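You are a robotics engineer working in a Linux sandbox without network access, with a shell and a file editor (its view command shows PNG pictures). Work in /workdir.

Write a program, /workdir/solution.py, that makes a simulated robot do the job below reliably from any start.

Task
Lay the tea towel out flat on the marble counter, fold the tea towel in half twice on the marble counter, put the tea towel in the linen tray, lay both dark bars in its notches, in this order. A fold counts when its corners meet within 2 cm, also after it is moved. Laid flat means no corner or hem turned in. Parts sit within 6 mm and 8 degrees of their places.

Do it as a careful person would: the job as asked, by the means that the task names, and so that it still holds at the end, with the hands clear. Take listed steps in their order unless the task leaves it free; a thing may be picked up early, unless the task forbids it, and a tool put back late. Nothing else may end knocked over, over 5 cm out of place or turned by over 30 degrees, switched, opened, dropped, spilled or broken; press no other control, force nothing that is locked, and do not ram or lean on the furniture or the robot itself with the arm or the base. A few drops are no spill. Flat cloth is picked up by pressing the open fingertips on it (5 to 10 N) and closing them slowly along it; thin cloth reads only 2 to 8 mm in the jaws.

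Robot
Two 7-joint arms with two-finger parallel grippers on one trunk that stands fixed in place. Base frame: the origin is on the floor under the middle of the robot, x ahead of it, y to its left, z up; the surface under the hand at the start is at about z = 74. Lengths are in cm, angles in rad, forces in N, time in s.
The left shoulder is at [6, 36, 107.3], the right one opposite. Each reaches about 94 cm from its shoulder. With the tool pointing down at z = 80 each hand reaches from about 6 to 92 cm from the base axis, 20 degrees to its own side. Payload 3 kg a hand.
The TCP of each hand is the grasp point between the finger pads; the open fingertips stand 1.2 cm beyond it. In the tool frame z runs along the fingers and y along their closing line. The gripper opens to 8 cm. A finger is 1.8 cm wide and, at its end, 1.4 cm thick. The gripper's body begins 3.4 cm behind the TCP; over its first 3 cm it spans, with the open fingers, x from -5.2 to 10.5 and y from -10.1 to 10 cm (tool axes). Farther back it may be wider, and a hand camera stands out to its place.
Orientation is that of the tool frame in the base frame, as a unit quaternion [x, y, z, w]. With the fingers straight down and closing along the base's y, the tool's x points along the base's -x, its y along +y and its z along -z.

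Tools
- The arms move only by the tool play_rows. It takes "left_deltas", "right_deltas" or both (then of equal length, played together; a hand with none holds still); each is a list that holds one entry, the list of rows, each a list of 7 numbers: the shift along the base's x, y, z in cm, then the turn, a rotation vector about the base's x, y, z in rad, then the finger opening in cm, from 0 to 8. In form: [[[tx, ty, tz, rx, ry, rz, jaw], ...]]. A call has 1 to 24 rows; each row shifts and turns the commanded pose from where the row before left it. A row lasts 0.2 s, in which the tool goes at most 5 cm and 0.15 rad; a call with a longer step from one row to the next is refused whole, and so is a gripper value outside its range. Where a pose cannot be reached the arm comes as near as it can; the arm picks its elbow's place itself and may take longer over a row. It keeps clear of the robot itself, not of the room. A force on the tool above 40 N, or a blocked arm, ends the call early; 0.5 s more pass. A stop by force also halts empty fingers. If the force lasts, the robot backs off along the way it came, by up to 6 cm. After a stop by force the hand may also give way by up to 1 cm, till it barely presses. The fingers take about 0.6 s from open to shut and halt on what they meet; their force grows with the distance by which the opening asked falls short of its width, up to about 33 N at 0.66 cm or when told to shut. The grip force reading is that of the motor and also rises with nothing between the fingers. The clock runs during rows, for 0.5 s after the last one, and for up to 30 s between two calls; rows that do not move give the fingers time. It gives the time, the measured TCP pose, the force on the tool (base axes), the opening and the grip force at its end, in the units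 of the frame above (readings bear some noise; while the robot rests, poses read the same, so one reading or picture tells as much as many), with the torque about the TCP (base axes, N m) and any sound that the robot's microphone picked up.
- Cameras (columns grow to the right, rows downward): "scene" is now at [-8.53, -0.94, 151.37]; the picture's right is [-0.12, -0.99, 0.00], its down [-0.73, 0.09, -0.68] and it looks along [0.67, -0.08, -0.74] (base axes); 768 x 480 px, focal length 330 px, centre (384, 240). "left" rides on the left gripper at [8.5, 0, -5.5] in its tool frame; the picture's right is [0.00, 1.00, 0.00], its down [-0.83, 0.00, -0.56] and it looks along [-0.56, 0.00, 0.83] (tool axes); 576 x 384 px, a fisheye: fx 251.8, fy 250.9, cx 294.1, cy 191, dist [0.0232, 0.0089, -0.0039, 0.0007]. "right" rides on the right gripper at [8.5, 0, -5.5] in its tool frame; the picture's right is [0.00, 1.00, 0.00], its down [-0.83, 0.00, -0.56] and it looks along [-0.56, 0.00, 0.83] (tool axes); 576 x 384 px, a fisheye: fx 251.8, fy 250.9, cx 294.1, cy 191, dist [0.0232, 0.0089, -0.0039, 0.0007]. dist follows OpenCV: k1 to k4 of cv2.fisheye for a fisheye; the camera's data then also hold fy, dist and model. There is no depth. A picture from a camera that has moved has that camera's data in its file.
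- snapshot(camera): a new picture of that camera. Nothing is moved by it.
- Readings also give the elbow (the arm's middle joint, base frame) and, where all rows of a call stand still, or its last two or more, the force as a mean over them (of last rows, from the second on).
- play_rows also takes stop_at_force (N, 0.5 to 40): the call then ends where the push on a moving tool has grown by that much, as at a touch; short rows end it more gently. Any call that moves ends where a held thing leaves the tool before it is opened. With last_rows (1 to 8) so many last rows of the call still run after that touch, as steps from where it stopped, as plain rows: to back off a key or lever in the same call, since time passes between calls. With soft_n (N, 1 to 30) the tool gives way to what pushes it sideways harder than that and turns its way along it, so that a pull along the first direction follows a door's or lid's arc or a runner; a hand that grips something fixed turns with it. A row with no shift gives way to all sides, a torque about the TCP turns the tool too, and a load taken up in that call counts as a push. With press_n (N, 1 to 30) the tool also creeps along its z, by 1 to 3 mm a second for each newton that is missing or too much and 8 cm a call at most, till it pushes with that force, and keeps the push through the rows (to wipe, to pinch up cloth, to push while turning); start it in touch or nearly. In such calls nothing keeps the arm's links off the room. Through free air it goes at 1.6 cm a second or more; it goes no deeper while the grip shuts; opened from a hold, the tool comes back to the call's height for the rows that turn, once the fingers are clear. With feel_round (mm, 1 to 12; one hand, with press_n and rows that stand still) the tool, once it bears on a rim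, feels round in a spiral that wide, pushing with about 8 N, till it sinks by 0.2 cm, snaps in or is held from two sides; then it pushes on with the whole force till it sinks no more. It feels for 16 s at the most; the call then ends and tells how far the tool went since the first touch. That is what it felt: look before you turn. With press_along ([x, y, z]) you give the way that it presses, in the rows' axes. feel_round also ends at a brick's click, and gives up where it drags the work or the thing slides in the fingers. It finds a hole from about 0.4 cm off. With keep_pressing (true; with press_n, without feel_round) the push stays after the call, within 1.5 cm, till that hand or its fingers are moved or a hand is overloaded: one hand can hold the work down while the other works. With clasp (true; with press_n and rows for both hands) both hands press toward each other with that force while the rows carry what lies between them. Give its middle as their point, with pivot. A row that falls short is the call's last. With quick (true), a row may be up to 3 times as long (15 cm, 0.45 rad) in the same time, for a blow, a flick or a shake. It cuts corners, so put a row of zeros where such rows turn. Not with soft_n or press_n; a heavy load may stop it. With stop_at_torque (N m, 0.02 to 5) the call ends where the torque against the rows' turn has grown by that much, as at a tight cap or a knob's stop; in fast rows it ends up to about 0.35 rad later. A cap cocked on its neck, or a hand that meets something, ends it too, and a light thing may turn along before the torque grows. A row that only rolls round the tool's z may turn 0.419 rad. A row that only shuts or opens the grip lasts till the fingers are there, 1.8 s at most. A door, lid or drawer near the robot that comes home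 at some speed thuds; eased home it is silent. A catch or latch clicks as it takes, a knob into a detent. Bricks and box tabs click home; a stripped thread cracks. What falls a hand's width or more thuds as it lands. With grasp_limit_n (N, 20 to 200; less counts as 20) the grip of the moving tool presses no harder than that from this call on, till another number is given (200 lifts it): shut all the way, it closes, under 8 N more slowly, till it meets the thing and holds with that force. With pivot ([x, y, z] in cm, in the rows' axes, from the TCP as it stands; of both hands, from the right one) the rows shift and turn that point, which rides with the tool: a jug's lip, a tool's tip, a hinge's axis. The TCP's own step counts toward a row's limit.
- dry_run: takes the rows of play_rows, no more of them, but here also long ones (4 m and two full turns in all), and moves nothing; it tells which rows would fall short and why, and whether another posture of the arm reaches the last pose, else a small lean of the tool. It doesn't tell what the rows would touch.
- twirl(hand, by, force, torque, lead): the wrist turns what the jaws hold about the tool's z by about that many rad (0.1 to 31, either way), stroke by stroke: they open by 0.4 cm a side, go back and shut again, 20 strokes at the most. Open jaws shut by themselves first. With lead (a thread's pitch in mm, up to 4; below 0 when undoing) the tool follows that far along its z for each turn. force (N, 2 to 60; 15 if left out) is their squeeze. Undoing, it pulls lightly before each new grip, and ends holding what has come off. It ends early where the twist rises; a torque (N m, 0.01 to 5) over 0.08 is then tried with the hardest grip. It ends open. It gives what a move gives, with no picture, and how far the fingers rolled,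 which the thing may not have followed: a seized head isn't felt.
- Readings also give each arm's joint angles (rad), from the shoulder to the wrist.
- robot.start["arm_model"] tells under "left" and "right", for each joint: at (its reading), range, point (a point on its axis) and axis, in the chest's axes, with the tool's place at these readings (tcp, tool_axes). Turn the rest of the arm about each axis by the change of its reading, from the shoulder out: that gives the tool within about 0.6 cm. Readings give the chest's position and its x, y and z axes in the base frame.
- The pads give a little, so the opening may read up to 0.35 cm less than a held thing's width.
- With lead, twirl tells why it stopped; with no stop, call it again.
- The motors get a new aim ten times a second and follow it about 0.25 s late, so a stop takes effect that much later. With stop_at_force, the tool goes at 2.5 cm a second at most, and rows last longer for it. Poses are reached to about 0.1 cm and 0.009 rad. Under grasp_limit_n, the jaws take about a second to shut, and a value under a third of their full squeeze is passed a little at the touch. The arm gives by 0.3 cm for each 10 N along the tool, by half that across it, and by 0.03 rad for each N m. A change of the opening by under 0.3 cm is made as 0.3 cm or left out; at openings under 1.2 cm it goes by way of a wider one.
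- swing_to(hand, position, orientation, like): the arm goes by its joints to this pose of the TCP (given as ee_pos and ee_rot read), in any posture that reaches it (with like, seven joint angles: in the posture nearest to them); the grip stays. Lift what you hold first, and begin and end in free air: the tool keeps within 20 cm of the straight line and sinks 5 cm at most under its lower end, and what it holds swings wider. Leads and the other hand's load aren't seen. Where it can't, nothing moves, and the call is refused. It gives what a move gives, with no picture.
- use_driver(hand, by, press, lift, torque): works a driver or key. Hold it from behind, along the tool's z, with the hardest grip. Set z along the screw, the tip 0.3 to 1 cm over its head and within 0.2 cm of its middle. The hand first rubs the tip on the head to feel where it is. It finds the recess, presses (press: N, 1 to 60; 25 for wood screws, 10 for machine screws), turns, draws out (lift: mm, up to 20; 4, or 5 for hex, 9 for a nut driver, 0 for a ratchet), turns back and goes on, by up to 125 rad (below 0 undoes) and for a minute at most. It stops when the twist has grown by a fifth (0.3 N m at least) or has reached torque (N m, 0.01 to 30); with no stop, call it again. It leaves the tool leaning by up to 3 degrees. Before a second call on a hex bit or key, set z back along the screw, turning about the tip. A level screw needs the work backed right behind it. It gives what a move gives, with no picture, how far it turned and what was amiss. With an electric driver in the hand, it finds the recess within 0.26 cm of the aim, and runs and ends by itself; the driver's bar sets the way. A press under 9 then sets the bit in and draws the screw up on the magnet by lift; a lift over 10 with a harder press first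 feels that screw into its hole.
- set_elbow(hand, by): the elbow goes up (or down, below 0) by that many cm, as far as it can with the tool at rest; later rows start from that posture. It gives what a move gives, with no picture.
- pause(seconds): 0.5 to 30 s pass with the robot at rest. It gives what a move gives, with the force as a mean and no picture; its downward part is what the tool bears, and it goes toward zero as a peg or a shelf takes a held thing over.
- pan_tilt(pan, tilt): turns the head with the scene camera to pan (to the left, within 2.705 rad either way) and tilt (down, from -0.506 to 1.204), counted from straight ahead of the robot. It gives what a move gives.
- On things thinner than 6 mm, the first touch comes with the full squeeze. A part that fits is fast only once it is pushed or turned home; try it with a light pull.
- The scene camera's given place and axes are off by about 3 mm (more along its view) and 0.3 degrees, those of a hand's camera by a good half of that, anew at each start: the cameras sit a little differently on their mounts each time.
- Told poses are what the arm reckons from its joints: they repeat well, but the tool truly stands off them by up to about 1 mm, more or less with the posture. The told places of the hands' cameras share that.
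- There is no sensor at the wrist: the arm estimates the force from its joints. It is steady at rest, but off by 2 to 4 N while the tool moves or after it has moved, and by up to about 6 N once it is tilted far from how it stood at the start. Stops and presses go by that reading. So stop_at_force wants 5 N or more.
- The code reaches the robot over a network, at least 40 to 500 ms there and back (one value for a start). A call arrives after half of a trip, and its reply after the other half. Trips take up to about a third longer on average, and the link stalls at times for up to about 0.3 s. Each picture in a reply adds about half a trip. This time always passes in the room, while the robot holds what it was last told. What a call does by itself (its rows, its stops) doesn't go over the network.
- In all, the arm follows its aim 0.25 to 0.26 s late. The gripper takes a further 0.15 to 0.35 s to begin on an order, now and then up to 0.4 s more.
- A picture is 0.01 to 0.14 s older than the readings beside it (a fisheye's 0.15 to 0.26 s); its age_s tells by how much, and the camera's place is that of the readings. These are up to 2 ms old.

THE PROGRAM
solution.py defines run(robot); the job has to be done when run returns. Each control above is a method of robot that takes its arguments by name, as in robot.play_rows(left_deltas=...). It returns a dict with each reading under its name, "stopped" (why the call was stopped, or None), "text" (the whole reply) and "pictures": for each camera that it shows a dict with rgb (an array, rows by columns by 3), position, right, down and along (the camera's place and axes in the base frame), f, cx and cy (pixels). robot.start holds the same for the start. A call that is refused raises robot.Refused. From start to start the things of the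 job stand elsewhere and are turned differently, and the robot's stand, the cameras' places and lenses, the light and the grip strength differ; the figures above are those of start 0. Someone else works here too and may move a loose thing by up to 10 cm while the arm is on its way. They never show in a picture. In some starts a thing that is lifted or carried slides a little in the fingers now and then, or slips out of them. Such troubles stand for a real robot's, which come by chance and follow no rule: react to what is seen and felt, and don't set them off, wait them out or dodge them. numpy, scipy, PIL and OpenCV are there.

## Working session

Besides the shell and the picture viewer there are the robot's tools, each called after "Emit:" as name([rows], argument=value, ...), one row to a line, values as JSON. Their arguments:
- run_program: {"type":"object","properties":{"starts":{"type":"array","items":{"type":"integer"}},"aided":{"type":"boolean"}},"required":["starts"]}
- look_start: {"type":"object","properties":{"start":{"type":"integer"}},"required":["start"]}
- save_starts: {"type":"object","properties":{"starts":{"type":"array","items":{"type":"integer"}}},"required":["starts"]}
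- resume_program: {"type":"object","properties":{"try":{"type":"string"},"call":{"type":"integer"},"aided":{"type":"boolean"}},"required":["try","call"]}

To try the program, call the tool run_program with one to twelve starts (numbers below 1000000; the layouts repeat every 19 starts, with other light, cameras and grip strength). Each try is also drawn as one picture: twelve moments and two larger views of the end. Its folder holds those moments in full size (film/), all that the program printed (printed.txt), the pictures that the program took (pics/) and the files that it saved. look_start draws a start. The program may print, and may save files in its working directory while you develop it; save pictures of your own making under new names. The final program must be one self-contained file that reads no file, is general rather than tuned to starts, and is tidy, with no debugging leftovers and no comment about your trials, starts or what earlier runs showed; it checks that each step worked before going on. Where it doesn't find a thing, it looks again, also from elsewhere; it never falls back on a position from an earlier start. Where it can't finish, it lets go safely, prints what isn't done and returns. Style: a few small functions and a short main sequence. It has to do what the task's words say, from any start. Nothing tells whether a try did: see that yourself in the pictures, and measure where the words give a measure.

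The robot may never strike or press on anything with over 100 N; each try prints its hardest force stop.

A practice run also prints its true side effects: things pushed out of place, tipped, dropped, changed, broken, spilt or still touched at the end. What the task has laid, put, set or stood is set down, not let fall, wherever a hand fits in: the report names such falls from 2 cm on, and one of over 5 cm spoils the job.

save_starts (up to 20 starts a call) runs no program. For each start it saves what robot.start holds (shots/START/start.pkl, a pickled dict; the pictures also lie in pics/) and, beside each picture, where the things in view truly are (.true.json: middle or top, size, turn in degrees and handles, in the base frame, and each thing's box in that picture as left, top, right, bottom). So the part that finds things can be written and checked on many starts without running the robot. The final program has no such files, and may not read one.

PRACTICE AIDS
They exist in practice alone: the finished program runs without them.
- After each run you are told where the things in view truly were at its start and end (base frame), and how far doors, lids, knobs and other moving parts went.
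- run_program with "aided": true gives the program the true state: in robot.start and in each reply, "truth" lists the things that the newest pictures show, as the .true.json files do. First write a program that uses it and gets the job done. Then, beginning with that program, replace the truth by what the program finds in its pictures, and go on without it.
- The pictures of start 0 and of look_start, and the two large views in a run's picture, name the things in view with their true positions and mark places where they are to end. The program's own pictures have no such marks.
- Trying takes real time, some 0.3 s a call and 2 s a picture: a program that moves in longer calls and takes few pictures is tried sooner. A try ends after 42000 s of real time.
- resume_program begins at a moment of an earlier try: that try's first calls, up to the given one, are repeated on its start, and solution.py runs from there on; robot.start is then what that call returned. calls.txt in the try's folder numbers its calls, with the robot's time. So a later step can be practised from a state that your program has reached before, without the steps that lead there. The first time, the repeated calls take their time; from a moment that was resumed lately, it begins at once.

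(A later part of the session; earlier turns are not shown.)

```bash
cd /workdir && wc -l src/*.py && cat src/p0_head.py src/p1_see.py
```

```text
   55 src/p0_head.py
  219 src/p1_see.py
  127 src/p2_things.py
  167 src/p3_move.py
  271 src/p4_towel.py
  159 src/p5_fold.py
   99 src/p6_bars.py
 1097 total
"""Spread a tea towel, fold it twice, put it in the linen tray and lay two bars across it.

Lengths are in cm and angles in degrees, in the robot's base frame.
"""
from collections import namedtuple
from contextlib import suppress
from itertools import permutations, product

import cv2
import numpy as np
from scipy import ndimage
from scipy.optimize import least_squares, minimize
from scipy.spatial.transform import Rotation

TOP = 74.0                      # height of the counter
TOUCH = 75.4                    # TCP height with the fingertips on cloth
LONG, SHORT = 45.0, 35.0        # the towel's sides
STRIPE = 1.765                  # width of its stripes
CLEAR = 0.10                    # the worst misfit of a corner that lies open
INSET = 1.7                     # a corner is pinched this far along its hem
SPAN = 41.2                     # between the hands when they hold a long hem taut
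OVERHANG = 4.0                  # of the folded towel's corner, to take it by its faces
TRAY = (28.0, 22.8)             # outer size of the tray
RIM, END_WALL = 78.6, 77.3      # heights of its notched walls and of its end walls
NOTCH, NOTCH_FLOOR = 6.0, 77.3  # how far the notches lie from its middle, and their height
BAR = (24.4, 1.6)               # length and thickness of a bar
GRIP_HEIGHT = 1.7               # of the TCP over a held bar's underside
TRIES, ROUNDS = 5, 12           # fresh starts with the towel, and rounds of looking and acting in a step
NEAREST = 38.0                  # the hands rise freely only this far from the trunk
HANDS = ("left", "right")
SHOULDER = {"left": np.array([6, 36, 107.3]), "right": np.array([6, -36, 107.3])}
MID_YAW = {"left": -65, "right": 35}    # the middle of each wrist's turning range
DOWN = Rotation.from_quat([0, 1, 0, 0])


class Trouble(Exception):
    """A step did not work out."""


def unit(v):
    return np.asarray(v, float) / np.linalg.norm(v)


def way(angle):
    return np.array([np.cos(np.radians(angle)), np.sin(np.radians(angle))])


def heading(v):
    return np.degrees(np.arctan2(v[1], v[0]))


def left_of(v):
    return np.array([-v[1], v[0]])


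# ---------------------------------------------------------------- seeing

def project(pic, points):
    """Pixel columns and rows of base-frame points."""
    d = points - np.asarray(pic["position"])
    x, y, z = d @ pic["right"], d @ pic["down"], d @ pic["along"]
    r = np.maximum(np.hypot(x, y), 1e-9)
    t = np.arctan2(r, z)
    if "dist" in pic:
        t = t * (1 + sum(k * t ** (2 * i + 2) for i, k in enumerate(pic["dist"])))
    else:
        t = np.tan(np.minimum(t, 1.5))
    return pic["cx"] + pic["f"] * t * x / r, pic["cy"] + pic.get("fy", pic["f"]) * t * y / r


def marble_white(rgb):
    """The log colour of the marble: the brightest large part of a picture."""
    rgb = cv2.blur(rgb.astype("f"), (5, 5))[:260].reshape(-1, 3)
    rgb = rgb[rgb.max(1) < 250]
    least = rgb.min(1)
    return np.log(np.median(rgb[least > np.percentile(least, 88)], 0) + 2)


def balanced(pic, white):
    """The picture with its log colours against the marble's."""
    return {**pic, "log": (np.log(cv2.GaussianBlur(pic["rgb"].astype("f"), (0, 0), 0.6) + 2) - white).astype("f")}


def colours(pic, points):
    """Brightness, redness and yellowness at a grid of points, and which of them are in view."""
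    u, v = project(pic, points)
    r, g, b = np.moveaxis(cv2.remap(pic["log"], u.astype("f"), v.astype("f"), cv2.INTER_LINEAR), -1, 0)
    rows, cols = pic["log"].shape[:2]
    seen = (u > 1) & (u < cols - 2) & (v > 1) & (v < rows - 2)
    if "dist" in pic:
        seen &= (np.hypot(u - pic["cx"], v - pic["cy"]) < 280) & (v < 325)
    return g, r - g, g - b, seen


class Plan:
    """A picture laid out on a level plane, with rows along x and columns along y."""

    def __init__(self, pic, low, high, z=TOP + 0.1, res=5):
        self.low, self.res = np.array(low, float), res
        self.x, self.y = np.meshgrid(*[np.arange(a, b, 1 / res) for a, b in zip(low, high)], indexing="ij")
        points = np.stack([self.x, self.y, np.full_like(self.x, z)], -1)
        self.light, self.red, self.yellow, self.seen = colours(pic, points)

    def at(self, image, points):
        return ndimage.map_coordinates(image, ((points - self.low) * self.res).T, order=1, mode="nearest")

    def points(self, mask):
        return np.stack([self.x[mask], self.y[mask]], -1)

    def grown(self, mask, width):
        n = int(width * self.res) | 1
        return cv2.dilate(mask.astype("u1"), cv2.getStructuringElement(cv2.MORPH_ELLIPSE, (n, n))) > 0

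    def opened(self, mask, width):
        return self.grown(~self.grown(~mask, width), width)

    def closed(self, mask, width):
        return ~self.opened(~mask, width)


def largest(mask):
    labels, count = ndimage.label(mask)
    return labels == 1 + np.argmax(np.bincount(labels.ravel(), minlength=2)[1:]) if count else mask


class Cloth(Plan):
    """A plan of the towel: tone runs from 0 (no cloth) to 1 (red check), mask is its outline."""

    def __init__(self, pic, counter, z=TOP + 0.1):
        super().__init__(pic, (counter.front - 10, counter.left - 110), (counter.front + 50, counter.left + 6), z)
        beside = (self.x < counter.front + 0.3) | (self.y > counter.left - 0.3)
        checks = self.opened((self.red > 0.55) & (self.yellow < 0.25) & self.seen & ~beside, 0.5)
        near = self.grown(largest(self.grown(checks, 5)), 4.5)
        tint = self.red + 0.8 * self.yellow
        marble = (self.seen & ~near & ~beside & (np.abs(tint) < 0.15) & (self.light > -1.2)).astype("f")
        spread = lambda image: cv2.GaussianBlur(image, (0, 0), 4 * self.res)
        tint = tint - spread(tint * marble) / (spread(marble) + 1e-4)
        self.tone = (np.log1p(np.clip(tint, 0, 1) / 0.1) / np.log1p(10)).astype("f")
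        dull = self.light + self.red < np.where(beside, -0.5, -1.0)
        other = ((self.yellow > np.where(beside, 0.14, 0.2)) | dull) & (self.red < 0.7)
        self.tone[~self.seen | ~near | self.opened(other, 0.3)] = 0
        body = self.opened((self.tone > 0.36) & (self.red > self.yellow) & ~beside, 0.5)
        self.mask = ndimage.binary_fill_holes(largest(self.opened(self.closed(body, 2.4), 1.0)))


def check_pattern(p, q, reds, firsts=(1.32, 1.615)):
    """The tone at p along the long hem and q along the short hem from a corner.

    reds tells for both hems whether the first stripe across them is a red one.
    """
    a, b = [0.5 + (0.5 - red) * np.tanh(2.7 * np.sin(np.pi * (np.maximum(s, 0.5) - first) / STRIPE))
            for s, red, first in zip((p, q), reds, firsts)]
    inside = (1 + np.tanh(p / 0.2)) * (1 + np.tanh(q / 0.2)) / 4
    return inside * np.minimum(0.22 + 0.3 * (a + b) + 0.4 * a * b, 1)


def corner_weight(p, q):
    """How much each spot round a corner counts: most of all the bare marble next to it."""
    edge = np.minimum(p, q)
    weight = (edge > -2) * (np.maximum(p, q) < 5.2) * np.exp(-(p * p + q * q) / 25) * np.where(edge < -0.3, 2, 1)
    return weight / weight.sum()


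Corner = namedtuple("Corner", "at long short reds misfit")


def fit_corner(cloth, at, long, short, reds):
    """Refine a corner's place and the directions of its hems against the check pattern."""
    p, q = np.mgrid[-1.9:5.2:0.25, -1.9:5.2:0.25].reshape(2, -1)
    model, weight = check_pattern(p, q, reds), corner_weight(p, q)
    spots = lambda s: s[:2] + np.outer(p, s[2:4]) + np.outer(q, s[4:])

    def residual(s):
        error = cloth.at(cloth.tone, spots(s)) - model
        stretch = [np.hypot(*s[2:4]) - 1, np.hypot(*s[4:]) - 1, 0.15 * s[2:4] @ s[4:]]
        return np.r_[np.sqrt(weight) * (error - np.clip(weight @ error, -0.1, 0.1)), 0.3 * np.array(stretch)]

    s = least_squares(residual, np.r_[at, long, short], x_scale=[1, 1, .2, .2, .2, .2], max_nfev=25).x
    unseen = weight @ (1 - cloth.at(cloth.seen.astype("f"), spots(s)))
    return Corner(s[:2], unit(s[2:4]), unit(s[4:]), reds, np.linalg.norm(residual(s)) + 0.3 * unseen)


def find_corners(cloth, limit=0.2):
    """The towel's corners that lie open on the marble, the clearest first."""
    offsets = np.moveaxis(np.mgrid[-7:7.01:2 / cloth.res, -7:7.01:2 / cloth.res], 0, -1)
    small = cv2.GaussianBlur(cloth.tone, (0, 0), 1)[::2, ::2]
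    blur = lambda image, kernel: cv2.filter2D(image, -1, kernel.astype("f"), borderType=cv2.BORDER_CONSTANT)
    hems = [np.array([way(a), way(a + span)]) for a in range(0, 360, 10) for span in (78, 98)]
    fits = []
    for reds in product((0, 1), repeat=2):
        errors = []
        for hem in hems:
            p, q = np.moveaxis(offsets @ np.linalg.inv(hem), -1, 0)
            model, weight = check_pattern(p, q, reds, (1.47, 1.47)), corner_weight(p, q)
            errors.append(blur(small ** 2, weight) - 2 * blur(small, weight * model) + (weight * model ** 2).sum())
        error, best = np.min(errors, 0), np.argmin(errors, 0)
        dips = np.argwhere((error == ndimage.minimum_filter(error, 5)) & (error < 0.035))
        for dip in sorted(dips, key=lambda d: error[tuple(d)])[:4]:
            at, (u, v) = cloth.low + dip * 2 / cloth.res, hems[best[tuple(dip)]]
            fits += [fit_corner(cloth, at, u, v, reds), fit_corner(cloth, at, v, u, reds[::-1])]
    corners = []
    for fit in sorted(fits, key=lambda c: c.misfit):
        if fit.misfit < limit and all(np.linalg.norm(fit.at - c.at) > 4 for c in corners):
            corners.append(fit)
    return corners


def outline(cloth, beyond=0.0):
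    """The corners of the folded towel, from straight lines along its four sides where they lie past x = beyond."""
    body = cloth.closed(cloth.mask, 6)
    rim = cloth.points(body & cloth.grown(~body, 0.6))
    box, lines = cv2.boxPoints(cv2.minAreaRect(rim.astype("f"))), []
    for a, b in zip(box, np.roll(box, -1, 0)):
        along, across = ((rim - (a + b) / 2) @ v for v in (unit(b - a), left_of(unit(b - a))))
        side = rim[(np.abs(along) < np.linalg.norm(b - a) / 2 - 2) & (np.abs(across) < 3.5) & (rim[:, 0] > beyond)]
        if len(side) < 20:
            raise Trouble("the towel is out of shape")
        u, v, x, y = cv2.fitLine(side.astype("f"), cv2.DIST_L1, 0, 0.01, 0.001).ravel()
        lines.append([-v, u, v * x - u * y])
    meets = np.cross(lines, np.roll(lines, 1, 0)).astype(float)
    return meets[:, :2] / meets[:, 2:]


def in_order(quad, ahead):
    """A quadrangle's near left, near right, far right and far left corner, as seen looking along ahead."""
    ways = np.array([way(heading(ahead) + turn) for turn in (135, -135, -45, 45)])
    return quad[np.argmax(ways @ np.array([unit(corner - quad.mean(0)) for corner in quad]).T, 1)]


def sides(quad):
    return np.linalg.norm(quad - np.roll(quad, -1, 0), axis=1)




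Sheet = namedtuple("Sheet", "at flaw")


def whole_pattern(p, q, reds):
    """The tone at p along the towel's length and q along its width from its middle."""
    a, b = [0.5 + (0.5 - red) * np.tanh(2.7 * np.sin(np.pi * s / STRIPE)) for s, red in zip((p, q), reds)]
    inside = (1 + np.tanh((LONG / 2 - np.abs(p)) / 0.2)) * (1 + np.tanh((SHORT / 2 - np.abs(q)) / 0.2)) / 4
    return inside * np.minimum(0.22 + 0.3 * (a + b) + 0.4 * a * b, 1)


def fit_sheet(cloth, front):
    """Bend the whole check pattern on to the spread towel.

    Gives the places of its points, counted from the middle to the left and to the back, and the worst local misfit.
    """
    near_left, near_right, far_right, far_left = in_order(outline(cloth), way(0))
    back = unit(far_left + far_right - near_left - near_right)
    p, q = np.mgrid[-23.2:23.3:0.4, -18.2:18.3:0.4]
    terms = lambda p, q: np.polynomial.legendre.legvander2d(np.divide(p, LONG / 2), np.divide(q, SHORT / 2), (6, 5))
    basis, orders = terms(p, q).reshape(p.size, -1), np.add.outer(range(7), range(6)).ravel()
    guess = (far_left + far_right) / 2 + np.outer(p / LONG, far_left - far_right) + np.outer(q - SHORT / 2, back)

    def refine(shape, model, order, blur):
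        tone = cv2.GaussianBlur(cloth.tone, (0, 0), blur * cloth.res)
        slopes, stiffness = np.gradient(tone, 1 / cloth.res), np.tile(np.where(orders > order, 1e6, 1 + orders ** 2 / 4), 2)
        for _ in range(12):
            spots = basis @ shape
            on_top = spots[:, 0] > front + 0.6
            error = (ndimage.gaussian_filter(model, blur / 0.4).ravel() - cloth.at(tone, spots)) * on_top
            slope = np.hstack([basis * (cloth.at(s, spots) * on_top)[:, None] for s in slopes])
            shape = shape + np.linalg.solve(slope.T @ slope + np.diag(stiffness), slope.T @ error).reshape(2, -1).T
        return error.std(), shape, model, error.reshape(p.shape)

    start = np.linalg.lstsq(basis, guess, rcond=None)[0]
    fit = min((refine(start, whole_pattern(p, q, reds), 2, 0.5) for reds in product((0, 1), repeat=2)), key=lambda f: f[0])
    for order, blur in ((4, 0.5), (11, 0.2)):
        fit = refine(fit[1], fit[2], order, blur)
    fit_sheet.debug = fit[3], basis @ fit[1]
    return Sheet(lambda p, q: (terms(p, q) @ fit[1]).squeeze(), np.sqrt(ndimage.gaussian_filter(fit[3] ** 2, 1.5).max()))
```

```bash
cd /workdir && cat src/p2_things.py src/p3_move.py
```

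```text
Counter = namedtuple("Counter", "front left")
Pose = namedtuple("Pose", "at angle")


def commonest(values, within=0.7):
    """The value round which most of the values gather."""
    values = np.asarray(values)
    close = np.abs(values[:, None] - values) < within
    return float(np.median(values[close[close.sum(1).argmax()]]))


def find_counter(pic):
    """The front and left edges of the marble."""
    plan = Plan(pic, (20, -80), (100, 80), TOP, res=4)
    pale = (np.abs(plan.red) < 0.13) & (np.abs(plan.yellow) < 0.1) & (plan.light > -0.85) & plan.seen
    marble = largest(plan.opened(plan.closed(pale, 0.8), 4))
    if marble.sum() < 1200 * plan.res ** 2:
        return None
    front = commonest(plan.x[marble.argmax(0), 0][marble.any(0)])
    rows = marble.any(1) & (plan.x[:, 0] < front + 30)
    return Counter(front, commonest(plan.y[0, -1 - marble[:, ::-1].argmax(1)][rows]))


def find_card(pics, counter):
    """Points along the foot of the printed card at the back, from the plane in which two views of its print agree."""
    across, up = np.meshgrid(np.arange(-40, 40, 0.7), np.arange(0, 18, 0.7))

    def card(s):
        foot = np.array([s[0], counter.left - 45]) + across[..., None] * way(90 + s[1])
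        return np.dstack([foot + (up * np.sin(np.radians(s[2])))[..., None] * way(s[1]),
                          TOP + up * np.cos(np.radians(s[2]))])

    def prints(s):
        views = [colours(pic, card(s)) for pic in pics]
        return [np.clip(-red - yellow - 0.2, 0, 0.4) * views[0][3] * views[1][3] for _, red, yellow, _ in views]

    def discord(s):
        a, b = prints(s)
        return -(a * b).sum() / np.sqrt((a * a).sum() * (b * b).sum() + 1)

    guess = min(product(counter.front + np.arange(28, 56, 1.5), range(-24, 25, 6), (10, 25)), key=discord)
    best = minimize(discord, guess, method="Nelder-Mead", options={"initial_simplex": guess + np.eye(4, 3) * (1, 4, 6)})
    if best.fun > -0.6:
        return []
    printed = across[np.minimum(*prints(best.x)) > 0.1]
    return card(best.x)[0, (across[0] > printed.min() - 5) & (across[0] < printed.max() + 5), :2]


def ramp(value, zero, one):
    return np.clip((value - zero) / (one - zero), 0, 1)


def like_tray(light, red, yellow):
    return ramp(yellow, 0.03, 0.25) * ramp(red, -0.1, 0.05)


def like_bar(light, red, yellow):
    return ramp(red, 0.04, 0.16) * ramp(red, 0.6, 0.45) * ramp(red - yellow, -0.02, 0.04) * ramp(light + red, -0.15, -0.3)


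Box = namedtuple("Box", "size bottom end_top side_top likeness")
TRAY_BOX = Box(TRAY, TOP, END_WALL, RIM, like_tray)


def bar_box(bottom):
    return Box(BAR, bottom, bottom + BAR[1], bottom + BAR[1], like_bar)


def fit_box(pic, box, rough):
    """The exact pose of an oblong thing, from its outline against the background, or None."""
    along, out = np.meshgrid(np.linspace(-0.4, 0.4, 31), np.arange(-0.55, 0.6, 0.1))
    camera = [(pic["position"][:2] - rough.at) @ way(rough.angle + turn) for turn in (0, 90)]
    strips = []
    for axis, sign in product((0, 1), (-1, 1)):
        z = box.bottom if sign * camera[axis] > box.size[axis] / 2 else (box.end_top, box.side_top)[axis]
        level = [sign * (box.size[axis] / 2 + out), along * box.size[1 - axis]]
        strips.append(np.dstack([level[axis], level[1 - axis], np.full_like(out, z)]))
    spots, inside = np.vstack(strips), np.vstack([0.5 - 0.5 * np.tanh(out / 0.15)] * 4)

    def misfit(s):
        points = spots @ Rotation.from_euler("z", s[2], degrees=True).as_matrix().T + [s[0], s[1], 0]
        return np.abs(box.likeness(*colours(pic, points)[:3]) - inside).mean()

    steps = np.arange(-1.6, 1.7, 0.4)
    guess = min((np.r_[rough.at, rough.angle] + d for d in product(steps, steps, (-2, 0, 2))), key=misfit)
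    best = minimize(misfit, guess, method="Nelder-Mead", options={"initial_simplex": guess + np.eye(4, 3) * (.3, .3, 1)})
    return Pose(best.x[:2], best.x[2]) if best.fun < 0.3 else None


def find_boxes(pic, counter, box):
    """The poses of all oblong things of one kind on the right of the counter, the clearest first."""
    plan = Plan(pic, (counter.front - 4, counter.left - 125), (counter.front + 60, counter.left - 35),
                (box.bottom + box.side_top) / 2, res=3)
    alike = (box.likeness(plan.light, plan.red, plan.yellow) * plan.seen * (plan.x > counter.front + 0.2)).astype("f")
    outside = lambda points, angle: np.maximum(*[np.abs(points @ way(angle + 90 * k)) - box.size[k] / 2 for k in (0, 1)])
    offsets = np.moveaxis(np.mgrid[-20:20.01:1 / plan.res, -20:20.01:1 / plan.res], 0, -1)
    angles, scores = np.arange(-45, 135, 3), []
    for out in (outside(offsets, angle) for angle in angles):
        core, flank = np.abs(out + 0.8) < 0.7, np.abs(out - 1) < 0.4
        scores.append(cv2.filter2D(alike, -1, (core / core.sum() - 0.6 * flank / flank.sum()).astype("f")))
    score, poses = np.max(scores, 0), []
    while score.max() > 0.5:
        i, j = np.unravel_index(score.argmax(), score.shape)
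        rough = Pose(np.array([plan.x[i, j], plan.y[i, j]]), angles[np.argmax([s[i, j] for s in scores])])
        off = np.dstack([plan.x, plan.y]) - rough.at
        score[np.minimum(*[outside(off + s * way(rough.angle), rough.angle) for s in (-4, 4)]) < 1] = 0
        poses.append(fit_box(pic, box, rough))
    return [found for found in poses if found]


def notch_line(tray, end):
    """The pose that a bar has in the far (1) or near (-1) pair of notches."""
    return Pose(tray.at + end * NOTCH * way(tray.angle), tray.angle + 90)


def bar_shift(pic, line):
    """How far a bar that lies in a pair of notches is shifted along them, or None if there is none."""
    out, across = np.meshgrid(np.arange(0, 4, 0.05), np.linspace(-0.4, 0.4, 5))
    ends = []
    for side in (1, -1):
        level = line.at + side * (TRAY[1] / 2 + out[..., None]) * way(line.angle) + across[..., None] * way(line.angle + 90)
        red = colours(pic, np.dstack([level, np.full_like(out, NOTCH_FLOOR + BAR[1])]))[1].mean(0)
        ends.append(out[0, np.argmax(np.r_[red[:-1] < 0.1, True])])
    spare = (BAR[0] - TRAY[1]) / 2
    if sum(ends) < 1.3 * spare:
        return None
    return (ends[0] - ends[1]) / 2 if min(ends) > 0.2 else (max(ends) - spare) * np.sign(ends[0] - ends[1])


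# ---------------------------------------------------------------- moving

def pose(at, z, yaw, lean=0.0):
    """A hand's pose: it faces the heading yaw, and its fingers lean away from the robot by lean."""
    return np.array([at[0], at[1], z, yaw, lean], float)


def raised(spot, z):
    return pose(spot, z, *spot[3:])


def wrist_turn(hand, yaw):
    """The heading as it lies within the hand's turning range."""
    return (yaw - MID_YAW[hand] + 180) % 360 - 180 + MID_YAW[hand]


Edge = namedtuple("Edge", "at along inward")


def over(hand, edge, z):
    """The pose over a point of an edge, with the jaws across it."""
    return pose(edge.at, z, wrist_turn(hand, heading(edge.along)))


def orientation(hand, spot):
    """The tool's orientation for a pose, tipped outward where the arm is too short for it."""
    out = spot[:3] - SHOULDER[hand]
    turn = Rotation.from_euler("zy", [spot[3], -spot[4]], degrees=True) * DOWN
    tips = Rotation.from_rotvec(np.outer(np.arange(0, 1.2, 0.015), unit([out[1], -out[0], 0]))) * turn
    fingers = tips.apply([0, 0, 1])
    wrist = out - 20.7 * fingers
    along = (wrist * fingers).sum(1)
    stretch = np.hypot(along, np.linalg.norm(wrist - along[:, None] * fingers, axis=1) - 8.8)
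    return tips[int(np.argmin(np.maximum(stretch, 70)))]


class Arms:
    """Both arms and the cameras."""

    def __init__(self, robot):
        self.robot, self.state = robot, dict(robot.start)
        self.jaw = {hand: self.opening(hand) * (self.opening(hand) > 2) for hand in HANDS}
        self.white = {}

    def at(self, hand):
        return np.array(self.state[hand + "_ee_pos"], float)

    def turn(self, hand):
        return Rotation.from_quat(self.state[hand + "_ee_rot"])

    def here(self, hand, z=None):
        """The upright pose nearest to the hand's, at height z if that is given."""
        q = (self.turn(hand) * DOWN.inv()).as_quat()
        yaw = wrist_turn(hand, np.degrees(2 * np.arctan2(q[2], q[3])))
        return pose(self.at(hand), z or self.at(hand)[2], yaw)

    def aloft(self, hand, z):
        """The upright pose over the hand, at height z or more."""
        x, y, height, yaw, _ = self.here(hand)
        return pose((max(x, NEAREST), y), max(z, height), yaw)

    def opening(self, hand):
        return min(self.state[hand + "_opening"], 8.0)

    def holds(self, hand):
        return self.jaw[hand] == 0 and self.opening(hand) > 0.08

    def play(self, rows, **options):
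        """Play rows for one or both hands and tell whether they were cut short."""
        deltas = {hand + "_deltas": [np.asarray(r, float).tolist()] for hand, r in rows.items()}
        try:
            self.state.update(self.robot.play_rows(**deltas, **options))
        except self.robot.Refused as refusal:
            raise Trouble(f"a move was refused: {refusal}") from refusal
        return bool(self.state["stopped"])

    def leg(self, hand, start, turn, end, count):
        """The rows that take a hand from a pose, held at the given turn, to another."""
        extra = (turn * orientation(hand, start).inv()).as_rotvec()
        turns = Rotation.concatenate([Rotation.from_rotvec(extra * (1 - s)) * orientation(hand, start + (end - start) * s)
                                      for s in np.linspace(0, 1, count + 1)])
        shift = np.tile((end - start)[:3] / count, (count, 1))
        return np.c_[shift, (turns[1:] * turns[:-1].inv()).as_rotvec(), np.full(count, self.jaw[hand])]

    def rows(self, paths, step):
        """The rows that take the hands through their lists of poses together."""
        rows, starts = {hand: [] for hand in paths}, {hand: (self.here(hand), self.turn(hand)) for hand in paths}
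        for ends in zip(*paths.values()):
            count, excess = 1, 2
            while excess > 1:
                legs = {hand: self.leg(hand, *starts[hand], end, count) for hand, end in zip(paths, ends)}
                excess = max(np.linalg.norm(leg[:, :6].reshape(-1, 2, 3) / [[step], [0.145]], axis=2).max()
                             for leg in legs.values())
                count = int(np.ceil(count * excess))
            for hand, end in zip(paths, ends):
                rows[hand] += list(legs[hand])
                starts[hand] = end, orientation(hand, end)
        return rows

    def move(self, step=4.8, **paths):
        """Move the hands through their lists of poses, by at most step in a row."""
        rows = self.rows(paths, step)
        for first in range(0, max(map(len, rows.values()), default=0), 24):
            if self.play({hand: r[first:first + 24] for hand, r in rows.items()}):
                raise Trouble(self.state["stopped"].split(";")[0])
        for hand, path in paths.items():
            if np.linalg.norm(self.at(hand) - path[-1][:3]) > 1.5:
                raise Trouble(f"the {hand} hand did not get where it was sent")

    def feel(self, force, **paths):
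        """Move slowly and tell whether a push of that force ended the move."""
        return self.play(self.rows(paths, 0.5), stop_at_force=force)

    def grip(self, width, *hands):
        self.jaw.update(dict.fromkeys(hands, width))
        self.play(dict.fromkeys(hands, [[0] * 6 + [width]]))

    def press(self, force, **steps):
        """Bear down on what lies under the fingertips, then go on through rows while pressing."""
        return self.play({hand: [[0] * 6 + [self.jaw[hand]]] * 4 + rows for hand, rows in steps.items()}, press_n=force)

    def touch_down(self, **spots):
        """Bring the fingertips to just over the cloth, or to whatever they meet first."""
        self.move(**{hand: [raised(spot, max(self.at(hand)[2] - 4, 80.5)), raised(spot, 80.5)] for hand, spot in spots.items()})
        self.feel(10, **{hand: [raised(spot, TOUCH + 0.8)] for hand, spot in spots.items()})

    def pinch(self, width, force, **edges):
        """Press the open fingertips on the cloth and close them along it, from wider apart if they catch nothing.

        One finger sweeps an edge inward against the other. Where an edge has no inward, both close alike.
        """
        for extra in (0, 0.9, 1.8):
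            self.jaw.update(dict.fromkeys(edges, width + extra))
            widths, step = np.linspace(width + extra, 1.4, round((width + extra - 1.4) / 0.6) + 1, retstep=True)
            self.touch_down(**{hand: over(hand, edge._replace(at=edge.at + (widths[0] / 2 - 2) * edge.inward), TOUCH)
                               for hand, edge in edges.items()})
            self.press(force, **{hand: [[*edge.inward * -step / 2, 0, 0, 0, 0, w] for w in widths[1:]]
                                 for hand, edge in edges.items()})
            self.grip(0, *edges)
            edges = {hand: edge for hand, edge in edges.items() if not self.holds(hand)}
            if not edges:
                return
        raise Trouble("the pinch caught no cloth")

    def rise(self, *hands, z=88):
        self.move(**{hand: [self.here(hand, max(81.5, self.at(hand)[2])), self.aloft(hand, z)] for hand in hands})

    def release(self, width, *hands):
        self.grip(width, *hands)
        self.rise(*hands)

    def slip_off(self, onward, *hands):
        """Loosen the fingers and draw them onward off the cloth, so that it runs out flat behind them."""
        self.grip(1.4, *hands)
        self.play(dict.fromkeys(hands, [[*onward / 5, 0, 0, 0, 0, 1.4]] * 5))
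        self.rise(*hands)

    def rest(self, seconds):
        self.state.update(self.robot.pause(seconds=seconds))

    def look(self, camera):
        pic = self.robot.snapshot(camera=camera)["pictures"][camera]
        if camera not in self.white:
            self.white[camera] = marble_white(pic["rgb"])
        return balanced(pic, self.white[camera])
```

```bash
cd /workdir && cat src/p4_towel.py
```

```text
# ---------------------------------------------------------------- finding the way about

Site = namedtuple("Site", "front left back lane")


def first_sight(arms):
    for tilt in (0.85, 0.7, 1.0, 0.85):
        counter = find_counter(arms.look("scene"))
        if counter:
            return counter
        arms.robot.pan_tilt(pan=0, tilt=tilt)
    raise Trouble("the marble counter does not show")


def survey(arms):
    """The marble's edges, how far back it is free, and the y of the middle of the towel's place."""
    rough = first_sight(arms)
    arms.move(left=[pose((rough.front + 11, rough.left - 28), 107, 0)],
              right=[pose((rough.front + 11, rough.left - 72), 107, 0)])
    arms.rest(0.5)
    pics = [arms.look(hand) for hand in HANDS]
    fronts = [seen.front for seen in map(find_counter, pics) if seen and abs(seen.front - rough.front - 1.5) < 2.5]
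    counter = Counter(max(fronts, default=rough.front + 1.5) + 0.25, rough.left)
    lane, card = np.clip(counter.left - 34, 8, 21), find_card(pics, counter)
    back = min([counter.front + 45] + [x for x, y in card if y > lane - 24])
    return Site(*counter, back, lane)


def parked(site, hand):
    return pose((site.front + 10, site.lane + {"left": 26, "right": -44}[hand]), 104, 0)


def see_cloth(arms, site, hand, z=TOP + 0.1):
    cloth = Cloth(arms.look(hand), site, z)
    if cloth.mask.sum() < 60 * cloth.res ** 2:
        raise Trouble("the towel does not show")
    return cloth


def view(arms, site, hand, at, height, z=TOP + 0.1):
    """The towel at the level z, as one hand's camera sees it from over a place."""
    arms.jaw[hand] = 1.5
    arms.move(**{hand: [pose((max(at[0], NEAREST), at[1]), height, 0)]})
    return see_cloth(arms, site, hand, z)


def overview(arms, site):
    """The towel as seen from over its place, or else from over the tray."""
    arms.move(right=[parked(site, "right")])
    with suppress(Trouble):
        cloth = view(arms, site, "left", (site.front + 12, site.lane + 2), 107)
        if cloth.points(cloth.mask)[:, 1].mean() > site.lane - 28:
            return cloth
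    arms.move(left=[parked(site, "left")])
    return view(arms, site, "right", (site.front + 12, site.lane - 44), 107)


def abreast(y, span, *points):
    """Paths for both hands, facing each other, through points (x, z) or (x, z, lean)."""
    return {hand: [pose((x, y + side * span / 2), z, -90 * side, *lean) for x, z, *lean in points]
            for hand, side in zip(HANDS, (1, -1))}


def put_down(arms, site):
    """Lower what cloth the hands hold on to the counter, and take them clear."""
    paths = {}
    for hand in HANDS:
        if arms.holds(hand) and (arms.at(hand)[2] > 82 or arms.at(hand)[0] < site.front):
            start = arms.aloft(hand, 88)
            spot = pose((site.front + 14, np.clip(start[1], site.lane - 18, site.lane + 18)), *start[2:])
            paths[hand] = [start, spot, raised(spot, 81)]
    with suppress(Trouble):
        arms.move(step=3, **paths)
    with suppress(Trouble):
        arms.release(4, *HANDS)


# ---------------------------------------------------------------- spreading the towel

def long_edge(corner):
    """The point of the long hem that is pinched to hold a corner."""
    across = left_of(corner.long)
    return Edge(corner.at + INSET * corner.long, corner.long, across * np.sign(across @ corner.short))


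def along_hem(corner, toward):
    """The corner with the hem that runs toward a point taken as its long one."""
    if (toward[:2] - corner.at) @ (corner.short - corner.long) > 0:
        return corner._replace(long=corner.short, short=corner.long, reds=corner.reds[::-1])
    return corner


def can_pinch(site, hand, corner):
    spot = over(hand, long_edge(corner), TOUCH)
    return (np.linalg.norm(spot[:2] - SHOULDER[hand][:2]) < 80 and abs(spot[3] - MID_YAW[hand]) < 155
            and site.front - 1.5 < spot[0] < site.back - 9)


def refit(cloth, corner):
    """The corner as it shows in a closer picture."""
    again = fit_corner(cloth, *corner[:4])
    if again.misfit > 0.2:
        raise Trouble("the towel is no longer where it was")
    return again if again.misfit < CLEAR else corner


def pinch_corners(arms, site, **corners):
    """Hover over the corners, look at them again and pinch them."""
    arms.jaw.update(dict.fromkeys(corners, 6))
    arms.move(**{hand: [over(hand, long_edge(corner), z) for z in (max(arms.at(hand)[2] - 8, 88), 87)]
                 for hand, corner in corners.items()})
    arms.pinch(4.8, 8, **{hand: long_edge(refit(Cloth(arms.look(hand), site), corner)) for hand, corner in corners.items()})


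def trail(arms, site):
    """Hang the towel from the left hand and draw it along the counter, so that its lowest corner trails behind."""
    x, end = site.front + 13, min(site.left - 4, site.lane + 28)
    arms.move(left=[pose((x, arms.at("left")[1]), 104, arms.here("left")[3]), pose((x, end - 39), 138, -90),
                    pose((x, end - 54), 136, -90)], right=[parked(site, "right")] * 3)
    arms.rest(1)
    arms.move(step=3, left=[pose((x, end - 50), 132, -90), pose((x, end - 21), 122, -90), pose((x, end), 101, -90)])


def take_tail(arms, site):
    """Pinch the end of the trailing towel with the right hand, and give the length of cloth between the hands."""
    held = arms.at("left")
    cloth = view(arms, site, "right", (site.front + 11, held[1] - 42), 102)
    points = cloth.points(cloth.opened(cloth.mask, 2))
    depth = points[:, 1] - points[:, 1].min()
    tips = [c for c in find_corners(cloth, CLEAR) if c.at[1] < points[:, 1].min() + 3 and can_pinch(site, "right", c)]
    if tips:
        pinch_corners(arms, site, right=tips[0])
    else:
        arms.pinch(7, 8, right=Edge(points[np.abs(depth - 3) < 1].mean(0) - 3 * way(90), way(0), way(90)))
    return np.linalg.norm((held - arms.at("right"))[:2]) + 0.6 * (held[2] - TOP)


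def lay_diagonal(arms, site, span):
    """Lay the towel, held by opposite corners, as a triangle whose free corners point at the robot."""
    y = min(site.lane + 29, site.left - 5) - span / 2
    near, far = max(site.front + 1, NEAREST - 2), min(site.front + 28, site.back - 8)
    arms.rise("right", z=82)
    arms.move(**abreast(y, span, (site.front + 10, 108), (near, 106)))
    arms.rest(0.5)
    arms.move(step=2.5, **abreast(y, span, (near + 1, 103), (near + 13, 98), (far, 81)))
    arms.release(4, "right")


def hem_mate(arms, site, first):
    """The triangle's free corner that shares a long hem with the first one, which the left hand holds."""
    held = arms.at("left")
    for corner in find_corners(view(arms, site, "right", (site.front + 9, held[1] - 36), 101), CLEAR):
        corner = along_hem(corner, held)
        if (sum(corner.reds + first.reds) % 2 and 24 < held[1] - corner.at[1] < 42
                and unit(held[:2] - corner.at) @ corner.long > 0.8 and can_pinch(site, "right", corner)):
            return corner
    return None


def lay_flat(arms, site):
    """Hang the towel by its long hem and lay it down toward the robot."""
    arms.rise(*HANDS, z=84)
    arms.move(**abreast(site.lane, 35, (site.front + 14, 115)))
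    arms.feel(10, **abreast(site.lane, SPAN, (site.front + 14, 115)))
    if arms.at("left")[1] - arms.at("right")[1] < 38:
        raise Trouble("the hands hold no long hem")
    x = np.clip(site.back + 1.5, site.front + 36.5, site.front + 39)
    arms.move(step=3, **abreast(site.lane, SPAN, (x, 113, 10), (x, 110.5, 10)))
    arms.rest(1.5)
    arms.move(step=3.5, **abreast(site.lane, SPAN, (x - 8, 105.5, 10), (x - 33, 79.5), (x - 35, 76.2)))
    arms.slip_off(4.5 * way(180), *HANDS)


def spread_by_hem(arms, site, hem):
    pinch_corners(arms, site, left=hem[0], right=hem[1])
    lay_flat(arms, site)


def spread_by_corner(arms, site, first):
    """From one corner, get the corner opposite, then the other end of its long hem, and lay the towel down."""
    pinch_corners(arms, site, left=first)
    for _ in range(2):
        trail(arms, site)
        lay_diagonal(arms, site, min(take_tail(arms, site) - 1, 51))
        mate = hem_mate(arms, site, first)
        if mate:
            pinch_corners(arms, site, right=mate)
            return lay_flat(arms, site)
    raise Trouble("the second corner does not show")


def shake_out(arms, site, cloth):
    """Pinch the towel anywhere, let it hang and set it down anew in its place."""
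    points = cloth.points(~cloth.grown(~cloth.mask, 7) & (cloth.x > site.front + 3) & (cloth.x < site.front + 30))
    if not len(points):
        raise Trouble("the towel is out of reach")
    at = points[np.random.default_rng().integers(len(points))]
    hand = "left" if at[1] > site.lane - 20 else "right"
    arms.move(**{other: [pose(at, 100, 0) if other == hand else parked(site, other)] for other in HANDS})
    arms.pinch(6, 8, **{hand: Edge(at, way(0), np.zeros(2))})
    arms.rise(hand, z=122)
    if hand == "left":
        trail(arms, site)
    put_down(arms, site)


def shear(corners):
    """By how much the diagonals differ: above 0 where the far hem lies to the left of the near one."""
    near_left, near_right, far_right, far_left = [corner.at for corner in corners]
    return np.linalg.norm(near_right - far_left) - np.linalg.norm(near_left - far_right)


def between(corners, across, back):
    """The point of the flat towel at fractions of its length from the left and of its depth from the front."""
    a, b, c, d = [corner.at for corner in corners]
    return (1 - back) * (a + across * (b - a)) + back * (d + across * (c - d))


def square_up(arms, site, corners):
    """Smooth the towel square, by stroking its shorter diagonal outward with both hands."""
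    backs = (0.09, 0.78) if shear(corners) > 0 else (0.78, 0.09)
    left, right = between(corners, 0.07, backs[0]), between(corners, 0.93, backs[1])
    stroke = unit(left - right) * min(abs(shear(corners)) / 3, 1.5) / 5
    arms.jaw.update(left=0, right=0)
    arms.move(left=[pose(left, 92, 0)], right=[pose(right, 92, 0)])
    arms.touch_down(left=pose(left, TOUCH, 0), right=pose(right, TOUCH, 0))
    arms.press(5, left=[[*stroke, 0, 0, 0, 0, 0]] * 5, right=[[*-stroke, 0, 0, 0, 0, 0]] * 5)
    arms.rise(*HANDS)


def long_hems(corners):
    """The pairs of corners that a long hem joins, the nearest first, each with its left corner first."""
    hems = [(along_hem(a, b.at), along_hem(b, a.at)) for a, b in permutations(corners, 2)
            if a.at[1] > b.at[1] and 38 < np.linalg.norm(a.at - b.at) < LONG + 1.5 and sum(a.reds + b.reds) % 2]
    hems = [(a, b) for a, b in hems if min(unit(b.at - a.at) @ a.long, unit(a.at - b.at) @ b.long) > 0.85]
    return sorted(hems, key=lambda hem: hem[0].at[0] + hem[1].at[0])


def lies_flat(site, cloth, corners):
    """Whether these are the corners of the towel lying flat in its place, from the near left round to the far left."""
    quad = np.array([corner.at for corner in corners])
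    covered = cloth.at(cloth.mask.astype("f"), between(corners, *np.mgrid[0.04:0.97:0.02, 0.1:0.95:0.05].reshape(2, -1, 1)))
    return (covered.mean() > 0.98 and np.abs(sides(quad) - [LONG, SHORT] * 2).max() < 1.5 and abs(shear(corners)) < 8
            and np.abs(quad.mean(0) - (site.front + 19, site.lane)).max() < 6 and abs(quad[0, 0] - quad[1, 0]) < 8)


def spread(arms, site):
    """Lay the towel out flat and square, and give its corners."""
    done = []
    for _ in range(ROUNDS):
        cloth = overview(arms, site)
        corners = find_corners(cloth, CLEAR + 0.02)
        hems = long_hems(corners)
        all_four = hems[0] + hems[-1][::-1] if len(hems) > 1 else None
        if all_four and lies_flat(site, cloth, all_four):
            if abs(shear(all_four)) < 1 or done[-3:] == [square_up] * 3:
                return all_four
            step, handle = square_up, all_four
        else:
            ways = [(spread_by_hem, hem) for hem in hems if all(can_pinch(site, *pair) for pair in zip(HANDS, hem))]
            ways += [(spread_by_corner, corner) for corner in corners if can_pinch(site, "left", corner)]
            step, handle = next((pair for pair in ways if done[-2:] != [pair[0]] * 2), (shake_out, cloth))
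        done.append(step)
        try:
            step(arms, site, handle)
        except Trouble as trouble:
            print("Spreading the towel again:", trouble)
            put_down(arms, site)
    raise Trouble("the towel is not laid flat")
```

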